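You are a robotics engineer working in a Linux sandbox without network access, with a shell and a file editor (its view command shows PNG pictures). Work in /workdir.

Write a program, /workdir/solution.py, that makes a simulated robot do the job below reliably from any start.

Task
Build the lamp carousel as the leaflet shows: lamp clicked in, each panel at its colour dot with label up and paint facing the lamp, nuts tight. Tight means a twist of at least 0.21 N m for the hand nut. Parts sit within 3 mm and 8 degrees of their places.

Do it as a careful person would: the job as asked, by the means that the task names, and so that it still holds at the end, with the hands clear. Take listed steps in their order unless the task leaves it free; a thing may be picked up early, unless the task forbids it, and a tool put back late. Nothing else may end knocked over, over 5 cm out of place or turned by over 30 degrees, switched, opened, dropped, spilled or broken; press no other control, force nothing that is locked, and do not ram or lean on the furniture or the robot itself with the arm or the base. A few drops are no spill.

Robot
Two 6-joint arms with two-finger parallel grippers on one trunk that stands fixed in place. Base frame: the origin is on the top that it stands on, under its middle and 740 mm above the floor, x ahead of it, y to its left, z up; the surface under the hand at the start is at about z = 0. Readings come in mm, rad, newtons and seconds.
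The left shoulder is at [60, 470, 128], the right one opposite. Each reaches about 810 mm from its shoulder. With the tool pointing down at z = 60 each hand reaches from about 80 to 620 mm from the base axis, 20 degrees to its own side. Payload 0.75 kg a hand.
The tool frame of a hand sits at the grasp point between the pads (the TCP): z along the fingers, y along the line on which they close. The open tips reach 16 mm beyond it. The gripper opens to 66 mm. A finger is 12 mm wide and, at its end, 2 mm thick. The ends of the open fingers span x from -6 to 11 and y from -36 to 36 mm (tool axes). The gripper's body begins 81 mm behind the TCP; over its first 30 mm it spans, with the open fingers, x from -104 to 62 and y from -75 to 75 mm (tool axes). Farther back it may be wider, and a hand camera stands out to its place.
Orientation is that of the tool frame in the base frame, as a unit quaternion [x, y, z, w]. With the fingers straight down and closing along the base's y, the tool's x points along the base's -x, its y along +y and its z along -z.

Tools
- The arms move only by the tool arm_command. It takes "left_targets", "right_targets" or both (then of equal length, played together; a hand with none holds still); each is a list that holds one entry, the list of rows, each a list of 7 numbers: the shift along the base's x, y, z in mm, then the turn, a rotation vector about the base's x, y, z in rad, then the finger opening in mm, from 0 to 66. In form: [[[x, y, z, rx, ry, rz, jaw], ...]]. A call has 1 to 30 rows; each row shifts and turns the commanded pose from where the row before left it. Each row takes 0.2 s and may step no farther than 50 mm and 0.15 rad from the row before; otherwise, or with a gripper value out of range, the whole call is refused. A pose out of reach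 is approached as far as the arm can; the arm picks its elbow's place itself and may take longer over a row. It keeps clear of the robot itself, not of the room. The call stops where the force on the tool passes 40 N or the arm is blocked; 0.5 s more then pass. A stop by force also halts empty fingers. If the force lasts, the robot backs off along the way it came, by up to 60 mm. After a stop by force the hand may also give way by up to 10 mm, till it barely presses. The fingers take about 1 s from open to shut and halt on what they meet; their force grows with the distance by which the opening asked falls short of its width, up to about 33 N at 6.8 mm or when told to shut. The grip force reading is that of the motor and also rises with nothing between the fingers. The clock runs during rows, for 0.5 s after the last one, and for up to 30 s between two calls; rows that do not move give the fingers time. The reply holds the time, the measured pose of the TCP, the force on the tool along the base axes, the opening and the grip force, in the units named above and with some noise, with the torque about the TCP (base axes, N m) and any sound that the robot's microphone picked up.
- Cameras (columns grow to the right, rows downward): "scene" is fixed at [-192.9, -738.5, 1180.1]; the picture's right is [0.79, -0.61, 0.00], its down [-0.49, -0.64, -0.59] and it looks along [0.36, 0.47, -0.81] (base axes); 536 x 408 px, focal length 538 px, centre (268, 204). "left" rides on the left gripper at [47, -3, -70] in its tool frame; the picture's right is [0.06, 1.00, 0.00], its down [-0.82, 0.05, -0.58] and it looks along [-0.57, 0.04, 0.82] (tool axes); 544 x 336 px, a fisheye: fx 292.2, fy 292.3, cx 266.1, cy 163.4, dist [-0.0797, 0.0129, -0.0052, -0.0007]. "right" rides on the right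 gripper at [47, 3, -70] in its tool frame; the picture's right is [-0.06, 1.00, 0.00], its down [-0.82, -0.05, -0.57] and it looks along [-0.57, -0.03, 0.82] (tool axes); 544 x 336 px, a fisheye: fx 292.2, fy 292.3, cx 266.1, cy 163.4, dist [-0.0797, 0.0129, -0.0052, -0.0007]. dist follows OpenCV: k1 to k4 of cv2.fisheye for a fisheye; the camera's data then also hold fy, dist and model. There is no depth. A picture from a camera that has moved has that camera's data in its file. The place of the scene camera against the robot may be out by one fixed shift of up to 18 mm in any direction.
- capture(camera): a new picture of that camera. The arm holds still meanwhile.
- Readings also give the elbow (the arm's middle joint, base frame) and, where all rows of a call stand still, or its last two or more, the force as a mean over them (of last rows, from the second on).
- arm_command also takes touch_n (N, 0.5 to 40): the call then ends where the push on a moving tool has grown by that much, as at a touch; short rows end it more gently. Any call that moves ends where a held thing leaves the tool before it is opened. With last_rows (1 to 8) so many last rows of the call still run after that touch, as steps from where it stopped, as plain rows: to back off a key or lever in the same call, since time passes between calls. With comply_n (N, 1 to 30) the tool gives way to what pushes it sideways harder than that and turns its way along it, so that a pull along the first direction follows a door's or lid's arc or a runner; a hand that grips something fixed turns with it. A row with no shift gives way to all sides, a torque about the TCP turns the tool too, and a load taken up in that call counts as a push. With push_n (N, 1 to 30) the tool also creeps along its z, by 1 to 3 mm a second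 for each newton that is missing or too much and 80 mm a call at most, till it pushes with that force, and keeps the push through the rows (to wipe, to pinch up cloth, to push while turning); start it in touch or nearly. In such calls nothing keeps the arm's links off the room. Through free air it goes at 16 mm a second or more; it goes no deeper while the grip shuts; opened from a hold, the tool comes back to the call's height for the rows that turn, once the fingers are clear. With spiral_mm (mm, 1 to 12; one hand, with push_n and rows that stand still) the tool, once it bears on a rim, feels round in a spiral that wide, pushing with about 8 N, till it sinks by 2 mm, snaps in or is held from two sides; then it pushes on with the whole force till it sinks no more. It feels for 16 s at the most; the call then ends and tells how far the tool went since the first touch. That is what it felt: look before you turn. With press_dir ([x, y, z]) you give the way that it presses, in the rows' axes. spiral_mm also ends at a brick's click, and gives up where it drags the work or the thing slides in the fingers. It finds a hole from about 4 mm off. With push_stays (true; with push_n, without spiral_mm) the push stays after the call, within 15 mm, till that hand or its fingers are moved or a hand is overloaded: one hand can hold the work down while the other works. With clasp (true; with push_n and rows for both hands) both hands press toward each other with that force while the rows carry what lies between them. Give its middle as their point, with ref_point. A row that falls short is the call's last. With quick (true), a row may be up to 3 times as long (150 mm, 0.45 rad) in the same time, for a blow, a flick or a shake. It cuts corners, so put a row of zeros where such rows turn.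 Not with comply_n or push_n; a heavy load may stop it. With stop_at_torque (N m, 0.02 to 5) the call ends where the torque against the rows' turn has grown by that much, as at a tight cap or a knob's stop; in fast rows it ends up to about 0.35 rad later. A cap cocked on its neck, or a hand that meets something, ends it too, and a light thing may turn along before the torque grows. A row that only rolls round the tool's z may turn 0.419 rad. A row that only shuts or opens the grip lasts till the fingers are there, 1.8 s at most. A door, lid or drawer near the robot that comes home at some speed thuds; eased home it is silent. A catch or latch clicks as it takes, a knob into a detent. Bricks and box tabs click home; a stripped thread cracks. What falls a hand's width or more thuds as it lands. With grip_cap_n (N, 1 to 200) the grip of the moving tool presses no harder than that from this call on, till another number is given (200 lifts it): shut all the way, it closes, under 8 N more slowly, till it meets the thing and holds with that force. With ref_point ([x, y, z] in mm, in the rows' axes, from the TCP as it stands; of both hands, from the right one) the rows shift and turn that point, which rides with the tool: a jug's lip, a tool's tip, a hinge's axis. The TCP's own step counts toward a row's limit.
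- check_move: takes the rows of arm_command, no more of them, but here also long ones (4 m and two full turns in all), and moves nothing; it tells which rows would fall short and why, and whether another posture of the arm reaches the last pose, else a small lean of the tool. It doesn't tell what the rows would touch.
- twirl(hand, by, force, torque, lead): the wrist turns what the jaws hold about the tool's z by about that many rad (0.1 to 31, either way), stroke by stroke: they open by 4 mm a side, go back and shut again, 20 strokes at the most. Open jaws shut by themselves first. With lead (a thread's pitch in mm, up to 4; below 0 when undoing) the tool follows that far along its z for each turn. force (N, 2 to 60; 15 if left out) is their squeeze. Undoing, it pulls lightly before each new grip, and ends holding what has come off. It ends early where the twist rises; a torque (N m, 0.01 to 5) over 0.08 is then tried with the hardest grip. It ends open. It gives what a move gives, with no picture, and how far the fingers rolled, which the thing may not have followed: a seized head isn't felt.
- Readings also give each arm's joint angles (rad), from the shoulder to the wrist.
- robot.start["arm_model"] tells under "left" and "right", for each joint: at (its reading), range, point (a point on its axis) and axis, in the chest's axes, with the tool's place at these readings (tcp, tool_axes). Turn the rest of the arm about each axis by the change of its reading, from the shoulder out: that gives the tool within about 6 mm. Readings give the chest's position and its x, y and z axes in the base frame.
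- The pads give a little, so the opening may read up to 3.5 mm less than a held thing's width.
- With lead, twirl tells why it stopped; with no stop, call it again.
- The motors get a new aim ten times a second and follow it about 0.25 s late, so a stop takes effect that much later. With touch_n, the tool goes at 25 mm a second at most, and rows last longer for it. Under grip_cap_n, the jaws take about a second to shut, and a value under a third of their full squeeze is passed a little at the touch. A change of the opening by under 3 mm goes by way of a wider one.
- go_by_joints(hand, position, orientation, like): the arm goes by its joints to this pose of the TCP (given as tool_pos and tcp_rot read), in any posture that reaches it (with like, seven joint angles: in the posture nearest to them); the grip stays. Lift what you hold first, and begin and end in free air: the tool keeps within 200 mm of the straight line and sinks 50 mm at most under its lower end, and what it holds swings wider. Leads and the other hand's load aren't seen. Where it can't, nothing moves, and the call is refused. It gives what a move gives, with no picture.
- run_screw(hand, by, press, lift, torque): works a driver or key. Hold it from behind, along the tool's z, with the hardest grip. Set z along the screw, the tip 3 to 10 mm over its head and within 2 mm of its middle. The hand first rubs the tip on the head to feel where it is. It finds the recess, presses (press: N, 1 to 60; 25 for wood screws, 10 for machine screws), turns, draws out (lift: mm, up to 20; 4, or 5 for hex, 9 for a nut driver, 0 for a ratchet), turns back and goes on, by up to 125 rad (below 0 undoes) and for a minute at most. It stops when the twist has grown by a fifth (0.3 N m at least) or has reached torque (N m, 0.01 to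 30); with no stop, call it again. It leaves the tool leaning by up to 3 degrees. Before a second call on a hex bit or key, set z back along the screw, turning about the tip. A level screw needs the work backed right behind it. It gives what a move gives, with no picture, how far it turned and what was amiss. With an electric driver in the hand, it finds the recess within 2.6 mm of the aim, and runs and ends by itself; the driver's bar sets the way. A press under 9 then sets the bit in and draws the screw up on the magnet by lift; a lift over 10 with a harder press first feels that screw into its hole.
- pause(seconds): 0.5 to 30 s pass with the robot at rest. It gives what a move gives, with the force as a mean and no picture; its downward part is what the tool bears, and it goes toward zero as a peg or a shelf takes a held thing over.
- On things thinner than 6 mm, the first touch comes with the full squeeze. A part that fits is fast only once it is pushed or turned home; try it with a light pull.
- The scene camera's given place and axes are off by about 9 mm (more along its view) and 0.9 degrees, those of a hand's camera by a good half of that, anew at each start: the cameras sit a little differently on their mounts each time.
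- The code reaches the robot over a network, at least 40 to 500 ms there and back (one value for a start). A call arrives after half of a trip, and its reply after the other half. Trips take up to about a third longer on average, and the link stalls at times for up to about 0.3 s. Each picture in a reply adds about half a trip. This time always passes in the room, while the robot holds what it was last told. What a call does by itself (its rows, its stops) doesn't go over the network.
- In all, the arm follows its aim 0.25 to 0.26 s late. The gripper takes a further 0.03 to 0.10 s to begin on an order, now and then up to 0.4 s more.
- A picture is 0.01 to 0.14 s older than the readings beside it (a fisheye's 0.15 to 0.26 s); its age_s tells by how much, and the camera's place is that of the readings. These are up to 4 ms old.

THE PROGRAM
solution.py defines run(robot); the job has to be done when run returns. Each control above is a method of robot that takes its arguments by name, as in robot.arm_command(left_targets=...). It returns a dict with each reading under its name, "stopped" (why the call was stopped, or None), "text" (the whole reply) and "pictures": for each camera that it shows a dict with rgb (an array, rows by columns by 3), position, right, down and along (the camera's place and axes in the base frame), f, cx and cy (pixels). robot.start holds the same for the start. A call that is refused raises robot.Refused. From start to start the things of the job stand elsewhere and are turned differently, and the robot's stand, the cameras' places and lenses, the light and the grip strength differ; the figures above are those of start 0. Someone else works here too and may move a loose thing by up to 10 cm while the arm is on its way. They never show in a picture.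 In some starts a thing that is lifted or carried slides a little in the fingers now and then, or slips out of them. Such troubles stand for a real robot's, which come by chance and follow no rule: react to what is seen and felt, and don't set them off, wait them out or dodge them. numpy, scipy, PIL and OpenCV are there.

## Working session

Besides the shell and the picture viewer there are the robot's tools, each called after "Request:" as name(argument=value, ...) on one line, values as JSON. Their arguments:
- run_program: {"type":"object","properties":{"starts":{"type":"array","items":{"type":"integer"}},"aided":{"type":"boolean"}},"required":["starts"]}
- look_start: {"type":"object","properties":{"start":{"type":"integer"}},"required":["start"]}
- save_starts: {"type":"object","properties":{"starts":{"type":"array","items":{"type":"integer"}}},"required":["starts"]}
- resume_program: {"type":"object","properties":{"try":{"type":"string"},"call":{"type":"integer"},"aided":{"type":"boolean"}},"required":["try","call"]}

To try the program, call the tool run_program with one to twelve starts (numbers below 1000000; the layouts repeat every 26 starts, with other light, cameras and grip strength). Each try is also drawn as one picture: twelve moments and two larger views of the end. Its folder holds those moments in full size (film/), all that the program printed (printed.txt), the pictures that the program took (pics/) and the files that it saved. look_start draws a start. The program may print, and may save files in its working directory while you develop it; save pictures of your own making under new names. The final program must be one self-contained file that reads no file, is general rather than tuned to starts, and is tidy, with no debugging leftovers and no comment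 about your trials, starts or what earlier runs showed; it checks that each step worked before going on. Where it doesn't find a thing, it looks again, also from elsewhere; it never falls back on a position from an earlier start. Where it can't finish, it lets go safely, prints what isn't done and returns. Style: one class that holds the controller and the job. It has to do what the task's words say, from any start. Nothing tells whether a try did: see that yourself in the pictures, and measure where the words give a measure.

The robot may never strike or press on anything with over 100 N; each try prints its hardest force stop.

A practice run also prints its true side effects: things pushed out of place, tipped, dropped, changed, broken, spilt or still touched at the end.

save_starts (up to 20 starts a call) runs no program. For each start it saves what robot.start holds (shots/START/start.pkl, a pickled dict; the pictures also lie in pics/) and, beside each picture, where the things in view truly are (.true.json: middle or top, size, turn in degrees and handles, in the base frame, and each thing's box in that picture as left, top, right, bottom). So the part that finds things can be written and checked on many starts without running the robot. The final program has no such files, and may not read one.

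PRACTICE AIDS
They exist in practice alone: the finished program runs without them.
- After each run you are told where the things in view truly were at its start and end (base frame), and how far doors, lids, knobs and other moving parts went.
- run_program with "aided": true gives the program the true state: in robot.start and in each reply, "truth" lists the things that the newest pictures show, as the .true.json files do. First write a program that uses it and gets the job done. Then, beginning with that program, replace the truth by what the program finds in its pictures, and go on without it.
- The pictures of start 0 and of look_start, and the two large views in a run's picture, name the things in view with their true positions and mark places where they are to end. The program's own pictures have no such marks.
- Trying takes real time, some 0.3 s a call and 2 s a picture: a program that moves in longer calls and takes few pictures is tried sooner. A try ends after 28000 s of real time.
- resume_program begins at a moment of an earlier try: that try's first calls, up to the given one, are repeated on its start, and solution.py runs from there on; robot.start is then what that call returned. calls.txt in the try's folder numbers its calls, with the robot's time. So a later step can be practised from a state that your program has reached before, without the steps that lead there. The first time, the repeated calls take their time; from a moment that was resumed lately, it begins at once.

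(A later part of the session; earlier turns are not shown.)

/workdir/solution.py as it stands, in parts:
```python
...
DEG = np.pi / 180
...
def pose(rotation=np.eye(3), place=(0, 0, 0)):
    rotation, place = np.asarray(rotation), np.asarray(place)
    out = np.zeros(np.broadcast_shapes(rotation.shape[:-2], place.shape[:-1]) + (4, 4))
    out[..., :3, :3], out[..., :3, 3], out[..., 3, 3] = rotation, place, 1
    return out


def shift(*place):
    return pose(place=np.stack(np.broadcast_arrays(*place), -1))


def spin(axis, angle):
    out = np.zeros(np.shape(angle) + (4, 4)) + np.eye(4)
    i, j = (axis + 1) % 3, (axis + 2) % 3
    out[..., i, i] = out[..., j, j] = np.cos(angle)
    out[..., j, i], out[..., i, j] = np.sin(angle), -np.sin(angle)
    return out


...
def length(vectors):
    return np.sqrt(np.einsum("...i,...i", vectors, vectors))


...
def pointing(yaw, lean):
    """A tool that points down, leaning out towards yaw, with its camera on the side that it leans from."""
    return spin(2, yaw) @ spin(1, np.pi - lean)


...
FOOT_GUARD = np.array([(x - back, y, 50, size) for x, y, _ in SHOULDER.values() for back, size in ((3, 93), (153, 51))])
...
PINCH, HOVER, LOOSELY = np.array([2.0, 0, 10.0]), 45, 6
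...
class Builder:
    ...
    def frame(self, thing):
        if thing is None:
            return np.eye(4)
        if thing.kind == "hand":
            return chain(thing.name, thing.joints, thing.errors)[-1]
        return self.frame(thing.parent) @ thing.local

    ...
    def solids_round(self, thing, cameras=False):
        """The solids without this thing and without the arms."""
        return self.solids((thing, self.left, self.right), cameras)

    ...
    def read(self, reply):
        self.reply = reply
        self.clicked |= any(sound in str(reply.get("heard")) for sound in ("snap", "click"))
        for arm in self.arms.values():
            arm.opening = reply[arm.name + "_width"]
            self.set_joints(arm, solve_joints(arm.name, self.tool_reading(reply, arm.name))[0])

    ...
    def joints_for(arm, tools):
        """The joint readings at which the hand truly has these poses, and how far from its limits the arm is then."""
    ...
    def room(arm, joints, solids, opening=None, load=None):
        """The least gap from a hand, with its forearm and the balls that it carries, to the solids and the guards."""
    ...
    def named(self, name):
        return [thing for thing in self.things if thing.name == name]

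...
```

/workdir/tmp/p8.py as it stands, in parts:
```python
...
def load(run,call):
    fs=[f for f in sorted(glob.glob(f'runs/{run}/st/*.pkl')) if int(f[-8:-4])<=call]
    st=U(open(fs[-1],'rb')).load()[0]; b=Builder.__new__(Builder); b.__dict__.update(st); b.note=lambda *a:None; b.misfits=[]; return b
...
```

```bash
cd /workdir && cp bak/final_039.py solution.py; d=$(ls -d runs/04*_start327 | tail -1); echo $d; grep -v "sees\|no view\|lower\| fit " $d/dev.txt | sed -n '/spot nut/,$p' | cut -c1-190 | head -90
```

```text
runs/040_start327
[30 1566s cpu2] spot nut 0.81 [  66. -350.    0.] 0
[30 1566s cpu2] confirm nut .Y...Y..YYn
[30 1566s cpu2] NUT [  65.59 -353.89   -0.  ]
[30 1566s cpu4] === nut left merit 0.0 lean 0 final [-1.  0. 11.]
[30 1566s cpu4] MISHAP no grip brings the nut to its place
[31 1573s cpu4] travel l [250. 370. 290.] q [-0.48 -0.45  1.8  -0.    1.79 -0.01] miss [-0.8 -0.  -0.1] [-0.1 -0.1 -0. ] 
[32 1576s cpu4] travel r [ 250. -370.  290.] q [ 0.51 -0.46  1.81 -0.04  1.78  0.01] miss [0.9 0.6 1.8] [0.2 0.3 0.1] 
[33 1580s cpu4] travel l [230. 430. 330.] q [-0.41 -0.51  1.71  0.17  2.    1.2 ] miss [ 0.1 -0.3  0.1] [-0.2 -0.1 -0.1] 
[35 1584s cpu4] travel l [120. 300. 330.] q [-1.15 -0.48  1.69 -0.07  2.   -0.86] miss [-1.3 -0.8 -0.1] [-0.1  0.1  0.3] 
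[37 1587s cpu4] travel l [300. 180. 330.] q [-0.87  0.13  1.06 -0.01  1.95  0.32] miss [0.2 0.4 0.6] [ 0.1 -0.1 -0.1] 
[39 1591s cpu4] travel l [330. 260. 330.] q [-0.75 -0.04  1.28  0.17  1.85  1.89] miss [-0.2 -0.9 -0.5] [-0.   0.1  0. ] 
[41 1597s cpu4] travel l [250. 370. 290.] q [-0.48 -0.45  1.8  -0.    1.79 -0.01] miss [-0.4 -0.6  0.3] [-0.1 -0.2  0.2] 
[42 1600s cpu4] travel r [ 230. -430.  330.] q [ 0.44 -0.51  1.71 -0.21  2.   -1.2 ] miss [-0.8  0.  -0.2] [ 0.1 -0.   0.2] 
[44 1604s cpu4] travel r [ 120. -300.  330.] q [ 1.2  -0.48  1.69  0.03  1.99  0.87] miss [-0.5  0.3  1. ] [ 0.4 -0.1 -0.1] 
[46 1607s cpu4] travel r [ 300. -180.  330.] q [ 0.9   0.14  1.06 -0.04  1.94 -0.32] miss [-0.5 -0.7  2. ] [0.  0.3 0.1] 
[48 1611s cpu4] travel r [ 330. -260.  330.] q [ 0.78 -0.04  1.28 -0.21  1.84 -1.89] miss [-0.3  0.3 -1.6] [ 0.1 -0.   0.1] 
[50 1617s cpu4] travel r [ 250. -370.  290.] q [ 0.5  -0.46  1.8  -0.04  1.79  0.  ] miss [-0.9 -0.6 -1.4] [-0.  -0.2 -0. ] 
[50 1617s cpu4] confirm base YYYYYYYY
[50 1617s cpu4] confirm lamp rack ..Y.YY.Y
[50 1617s cpu4] confirm panel rack YYYYY.Y.
[51 1623s cpu5] travel r [  88. -380.  274.] q [ 1.66 -0.83  2.06 -0.2   1.96 -1.24] miss [ 0.1  0.1 -0.8] [-0.1  0.1  0. ] 
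[54 1631s cpu5] travel r [  -8. -308.  175.] q [ 1.97 -0.6   2.29 -0.    1.44  1.99] miss [-0.4  0.4  0.3] [-0.1 -0.3 -0. ] 
[56 1637s cpu5] travel l [ 106. -172.  203.] q [-1.45  0.75  0.61 -0.15  1.23  0.23] miss [-0.7 -0.4 -0.6] [0.  0.  0.1] 
[57 1637s cpu5] confirm nut YYn
[57 1637s cpu6] === nut left merit 0.0 lean 0 final [-1.  0. 11.]
[57 1637s cpu6] MISHAP no grip brings the nut to its place
[58 1644s cpu6] travel l [250. 370. 290.] q [-0.48 -0.45  1.8  -0.    1.79 -0.01] miss [-0.6 -0.1 -0.7] [-0.  -0.3 -0.1] 
[59 1647s cpu6] travel r [ 250. -370.  290.] q [ 0.5  -0.46  1.81 -0.04  1.78  0.01] miss [-0.1 -0.1  2. ] [-0.1  0.3 -0. ] 
[60 1651s cpu6] travel l [230. 430. 330.] q [-0.4  -0.51  1.71  0.17  2.    1.19] miss [ 0.2  0.6 -0.9] [-0.2 -0.2 -0.5] 
[62 1654s cpu7] travel l [120. 300. 330.] q [-1.15 -0.48  1.69 -0.07  2.   -0.86] miss [-1.2 -0.3  0.2] [-0.2  0.1  0.1] 
[64 1658s cpu7] travel l [300. 180. 330.] q [-0.88  0.13  1.06 -0.    1.95  0.31] miss [ 0.2 -0.6  0.3] [-0.  -0.1 -0.2] 
[66 1662s cpu7] travel l [330. 260. 330.] q [-0.75 -0.04  1.28  0.17  1.85  1.88] miss [ 0.1  0.5 -0.9] [-0.1  0.1 -0.2] 
[68 1668s cpu7] travel l [250. 370. 290.] q [-0.48 -0.45  1.8  -0.01  1.79 -0.  ] miss [0.  0.2 0.1] [ 0.  -0.1  0.2] 
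[69 1671s cpu7] travel r [ 230. -430.  330.] q [ 0.43 -0.52  1.72 -0.21  2.   -1.21] miss [0.6 0.5 1.1] [-0.  -0.1  0. ] 
[71 1675s cpu7] travel r [ 120. -300.  330.] q [ 1.2  -0.48  1.68  0.03  1.99  0.88] miss [0.1 1.4 0. ] [ 0.1 -0.  -0.2] 
[73 1678s cpu7] travel r [ 300. -180.  330.] q [ 0.9   0.13  1.07 -0.04  1.94 -0.32] miss [1.  0.7 0.8] [ 0.2  0.1 -0.3] 
[75 1682s cpu7] travel r [ 330. -260.  330.] q [ 0.78 -0.04  1.28 -0.21  1.84 -1.89] miss [ 0.2 -0.3 -0.7] [0.1 0.  0.3] 
[77 1688s cpu7] travel r [ 250. -370.  290.] q [ 0.51 -0.46  1.8  -0.04  1.78  0.01] miss [-0.3  0.1 -0.9] [ 0.  -0.2 -0.1] 
[77 1688s cpu7] confirm base YYYYYYYY
[77 1688s cpu7] confirm lamp rack ..Y.YY.Y
[77 1688s cpu7] confirm panel rack YYYYY.Y.
[78 1691s cpu7] travel r [  62. -364.  231.] q [ 1.32 -0.86  2.23  0.12  1.78  1.49] miss [-0.2 -0.4 -0.1] [-0.1 -0.3  0.1] 
[81 1700s cpu7] travel r [ 137. -297.  216.] q [ 1.06 -0.51  2.1   0.08  1.62 -2.13] miss [ 0.3 -0.5  0.8] [-0.1  0.1  0.1] 
[83 1703s cpu7] travel r [ 151. -451.  237.] q [ 0.43 -0.95  2.22 -0.14  1.81 -1.99] miss [-0.3  1.2 -0.9] [0.1 0.1 0.5] 
[84 1703s cpu8] confirm nut YYY
[84 1703s cpu9] === nut left merit 0.0 lean 0 final [-1.  0. 11.]
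[84 1703s cpu9] MISHAP no grip brings the nut to its place
[85 1710s cpu9] travel r [ 250. -370.  290.] q [ 0.51 -0.45  1.8  -0.04  1.79  0.01] miss [-0.9 -0.4  1.4] [ 0.1  0.3 -0. ] 
[86 1713s cpu9] travel l [230. 430. 330.] q [-0.41 -0.51  1.71  0.17  2.    1.2 ] miss [-0.3  0.1 -0.9] [-0.3 -0.1 -0.2] 
[88 1717s cpu9] travel l [120. 300. 330.] q [-1.15 -0.49  1.69 -0.07  2.   -0.86] miss [-0.2  0.2 -0.3] [-0.1 -0.1  0.2] 
[90 1720s cpu9] travel l [300. 180. 330.] q [-0.87  0.14  1.05 -0.01  1.96  0.32] miss [-0.5  1.   0.4] [0.1 0.  0.1] 
[92 1724s cpu9] travel l [330. 260. 330.] q [-0.75 -0.04  1.29  0.17  1.84  1.88] miss [ 0.  -0.3  0.1] [-0.3  0.  -0.1] 
[94 1730s cpu9] travel l [250. 370. 290.] q [-0.47 -0.45  1.8  -0.01  1.79 -0.  ] miss [ 0.1  0.9 -0.7] [ 0.2 -0.1  0.1] 
[95 1733s cpu9] travel r [ 230. -430.  330.] q [ 0.43 -0.52  1.71 -0.21  2.   -1.21] miss [0.1 0.  0.3] [ 0.1 -0.2  0. ] 
[97 1737s cpu9] travel r [ 120. -300.  330.] q [ 1.19 -0.48  1.69  0.03  1.99  0.87] miss [-1.2 -0.8  0.3] [-0.  -0.2  0. ] 
[99 1740s cpu9] travel r [ 300. -180.  330.] q [ 0.9   0.13  1.07 -0.04  1.93 -0.32] miss [-0.   1.2  1.2] [ 0.2 -0.  -0. ] 
[101 1744s cpu9] travel r [ 330. -260.  330.] q [ 0.78 -0.04  1.29 -0.21  1.83 -1.89] miss [ 0.1  0.  -0.6] [0.1 0.1 0. ] 
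[103 1750s cpu9] travel r [ 250. -370.  290.] q [ 0.51 -0.46  1.8  -0.04  1.79  0.01] miss [ 0.5 -0.1 -1.6] [ 0.  -0.2 -0. ] 
[103 1750s cpu10] confirm base YYYYYYYY
[103 1750s cpu10] confirm lamp rack ..Y.YY.Y
[103 1750s cpu10] confirm panel rack YYYYY.Y.
[104 1754s cpu10] travel r [  47. -370.  262.] q [ 1.53 -0.87  2.12  0.09  1.85  1.87] miss [-0.4 -0.4 -1.1] [-0.3  0.1 -0.4] 
[107 1762s cpu10] travel r [ 140. -314.  173.] q [ 1.27 -0.63  2.31 -0.16  1.43 -1.71] miss [ 0.5 -0.   0.7] [-0.2  0.  -0.1] 
[109 1766s cpu10] travel r [  97. -473.  241.] q [ 0.2  -1.12  2.24 -0.09  1.97 -2.09] miss [ 0.3 -0.6  0.1] [ 0.3  0.1 -0.1] 
[110 1766s cpu10] confirm nut YYY
[110 1766s cpu12] === nut left merit 0.0 lean 0 final [-1.  0. 11.]
[110 1766s cpu12] MISHAP no grip brings the nut to its place
[111 1772s cpu12] travel r [ 250. -370.  290.] q [ 0.51 -0.46  1.8  -0.04  1.79  0.01] miss [-0.3  0.   0.2] [0.  0.3 0.1] 
[112 1776s cpu12] travel l [230. 430. 330.] q [-0.4  -0.51  1.71  0.17  2.    1.2 ] miss [ 0.6 -0.2 -1.4] [-0.1 -0.1 -0.2] 
[114 1780s cpu12] travel l [120. 300. 330.] q [-1.15 -0.49  1.7  -0.08  1.99 -0.86] miss [-1.1 -0.8  0.9] [ 0.2 -0.   0.1] 
[116 1783s cpu12] travel l [300. 180. 330.] q [-0.87  0.14  1.05 -0.01  1.95  0.32] miss [-0.4  0.5 -0.1] [ 0.1 -0.1 -0.1] 
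[118 1787s cpu12] travel l [330. 260. 330.] q [-0.75 -0.04  1.28  0.17  1.84  1.88] miss [-0.5  0.7 -1.5] [-0.3  0.   0.1] 
[120 1793s cpu12] travel l [250. 370. 290.] q [-0.47 -0.45  1.8  -0.01  1.79 -0.01] miss [0.1 0.7 0.1] [ 0.  -0.2 -0.1] 
[121 1796s cpu12] travel r [ 230. -430.  330.] q [ 0.44 -0.52  1.71 -0.22  2.   -1.2 ] miss [ 0.7  1.4 -0.1] [0.1 0.1 0. ] 
[123 1800s cpu12] travel r [ 120. -300.  330.] q [ 1.2  -0.48  1.69  0.03  1.99  0.88] miss [-0.5  0.5  0.3] [ 0. -0.  0.] 
[125 1803s cpu12] travel r [ 300. -180.  330.] q [ 0.9   0.13  1.06 -0.04  1.94 -0.32] miss [0.9 0.4 0.7] [0.1 0.2 0.1] 
[127 1807s cpu12] travel r [ 330. -260.  330.] q [ 0.78 -0.04  1.29 -0.21  1.83 -1.89] miss [-0.3 -0.3 -0.8] [ 0.2  0.  -0.1] 
[129 1813s cpu12] travel r [ 250. -370.  290.] q [ 0.5  -0.46  1.8  -0.04  1.78  0.01] miss [-0.3 -0.3 -1. ] [ 0.  -0.3 -0.2] 
[129 1813s cpu12] confirm base YYYYYYYY
[129 1813s cpu12] confirm lamp rack ..Y.YY.Y
[129 1813s cpu12] confirm panel rack YYYYY.Y.
[130 1816s cpu12] travel r [  43. -363.  279.] q [ 1.63 -0.75  2.01  0.05  1.94  0.9 ] miss [-2.2 -0.7 -0.9] [-0.1  0.1  0.2] 
[132 1822s cpu13] travel r [ 165. -321.  163.] q [ 0.97 -0.57  2.31 -0.03  1.4  -2.06] miss [ 1.5 -0.5  0.7] [-0.   0.1 -0.1] 
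[134 1828s cpu13] travel l [  55. -168.  195.] q [-1.59  0.73  0.67  0.06  1.22 -0.17] miss [-0.7 -1.2 -0.2] [ 0.1 -0.2 -0.1] 
[135 1828s cpu13] confirm nut YYn
[135 1828s cpu14] === nut left merit 0.0 lean 0 final [-1.  0. 11.]
[135 1828s cpu14] MISHAP no grip brings the nut to its place
[136 1835s cpu14] travel l [250. 370. 290.] q [-0.49 -0.45  1.8   0.    1.79 -0.02] miss [-0.4 -1.  -0.3] [-0.3 -0.2  0.1] 
[137 1842s cpu14] travel r [ 250. -370.  290.] q [ 0.51 -0.46  1.8  -0.04  1.78  0.01] miss [-0.7 -0.8  1.4] [0.1 0.2 0.1] 
[138 1845s cpu14] travel l [230. 430. 330.] q [-0.4  -0.51  1.71  0.17  2.    1.2 ] miss [ 0.2 -0.2 -0.4] [-0.2 -0.2 -0. ] 
```

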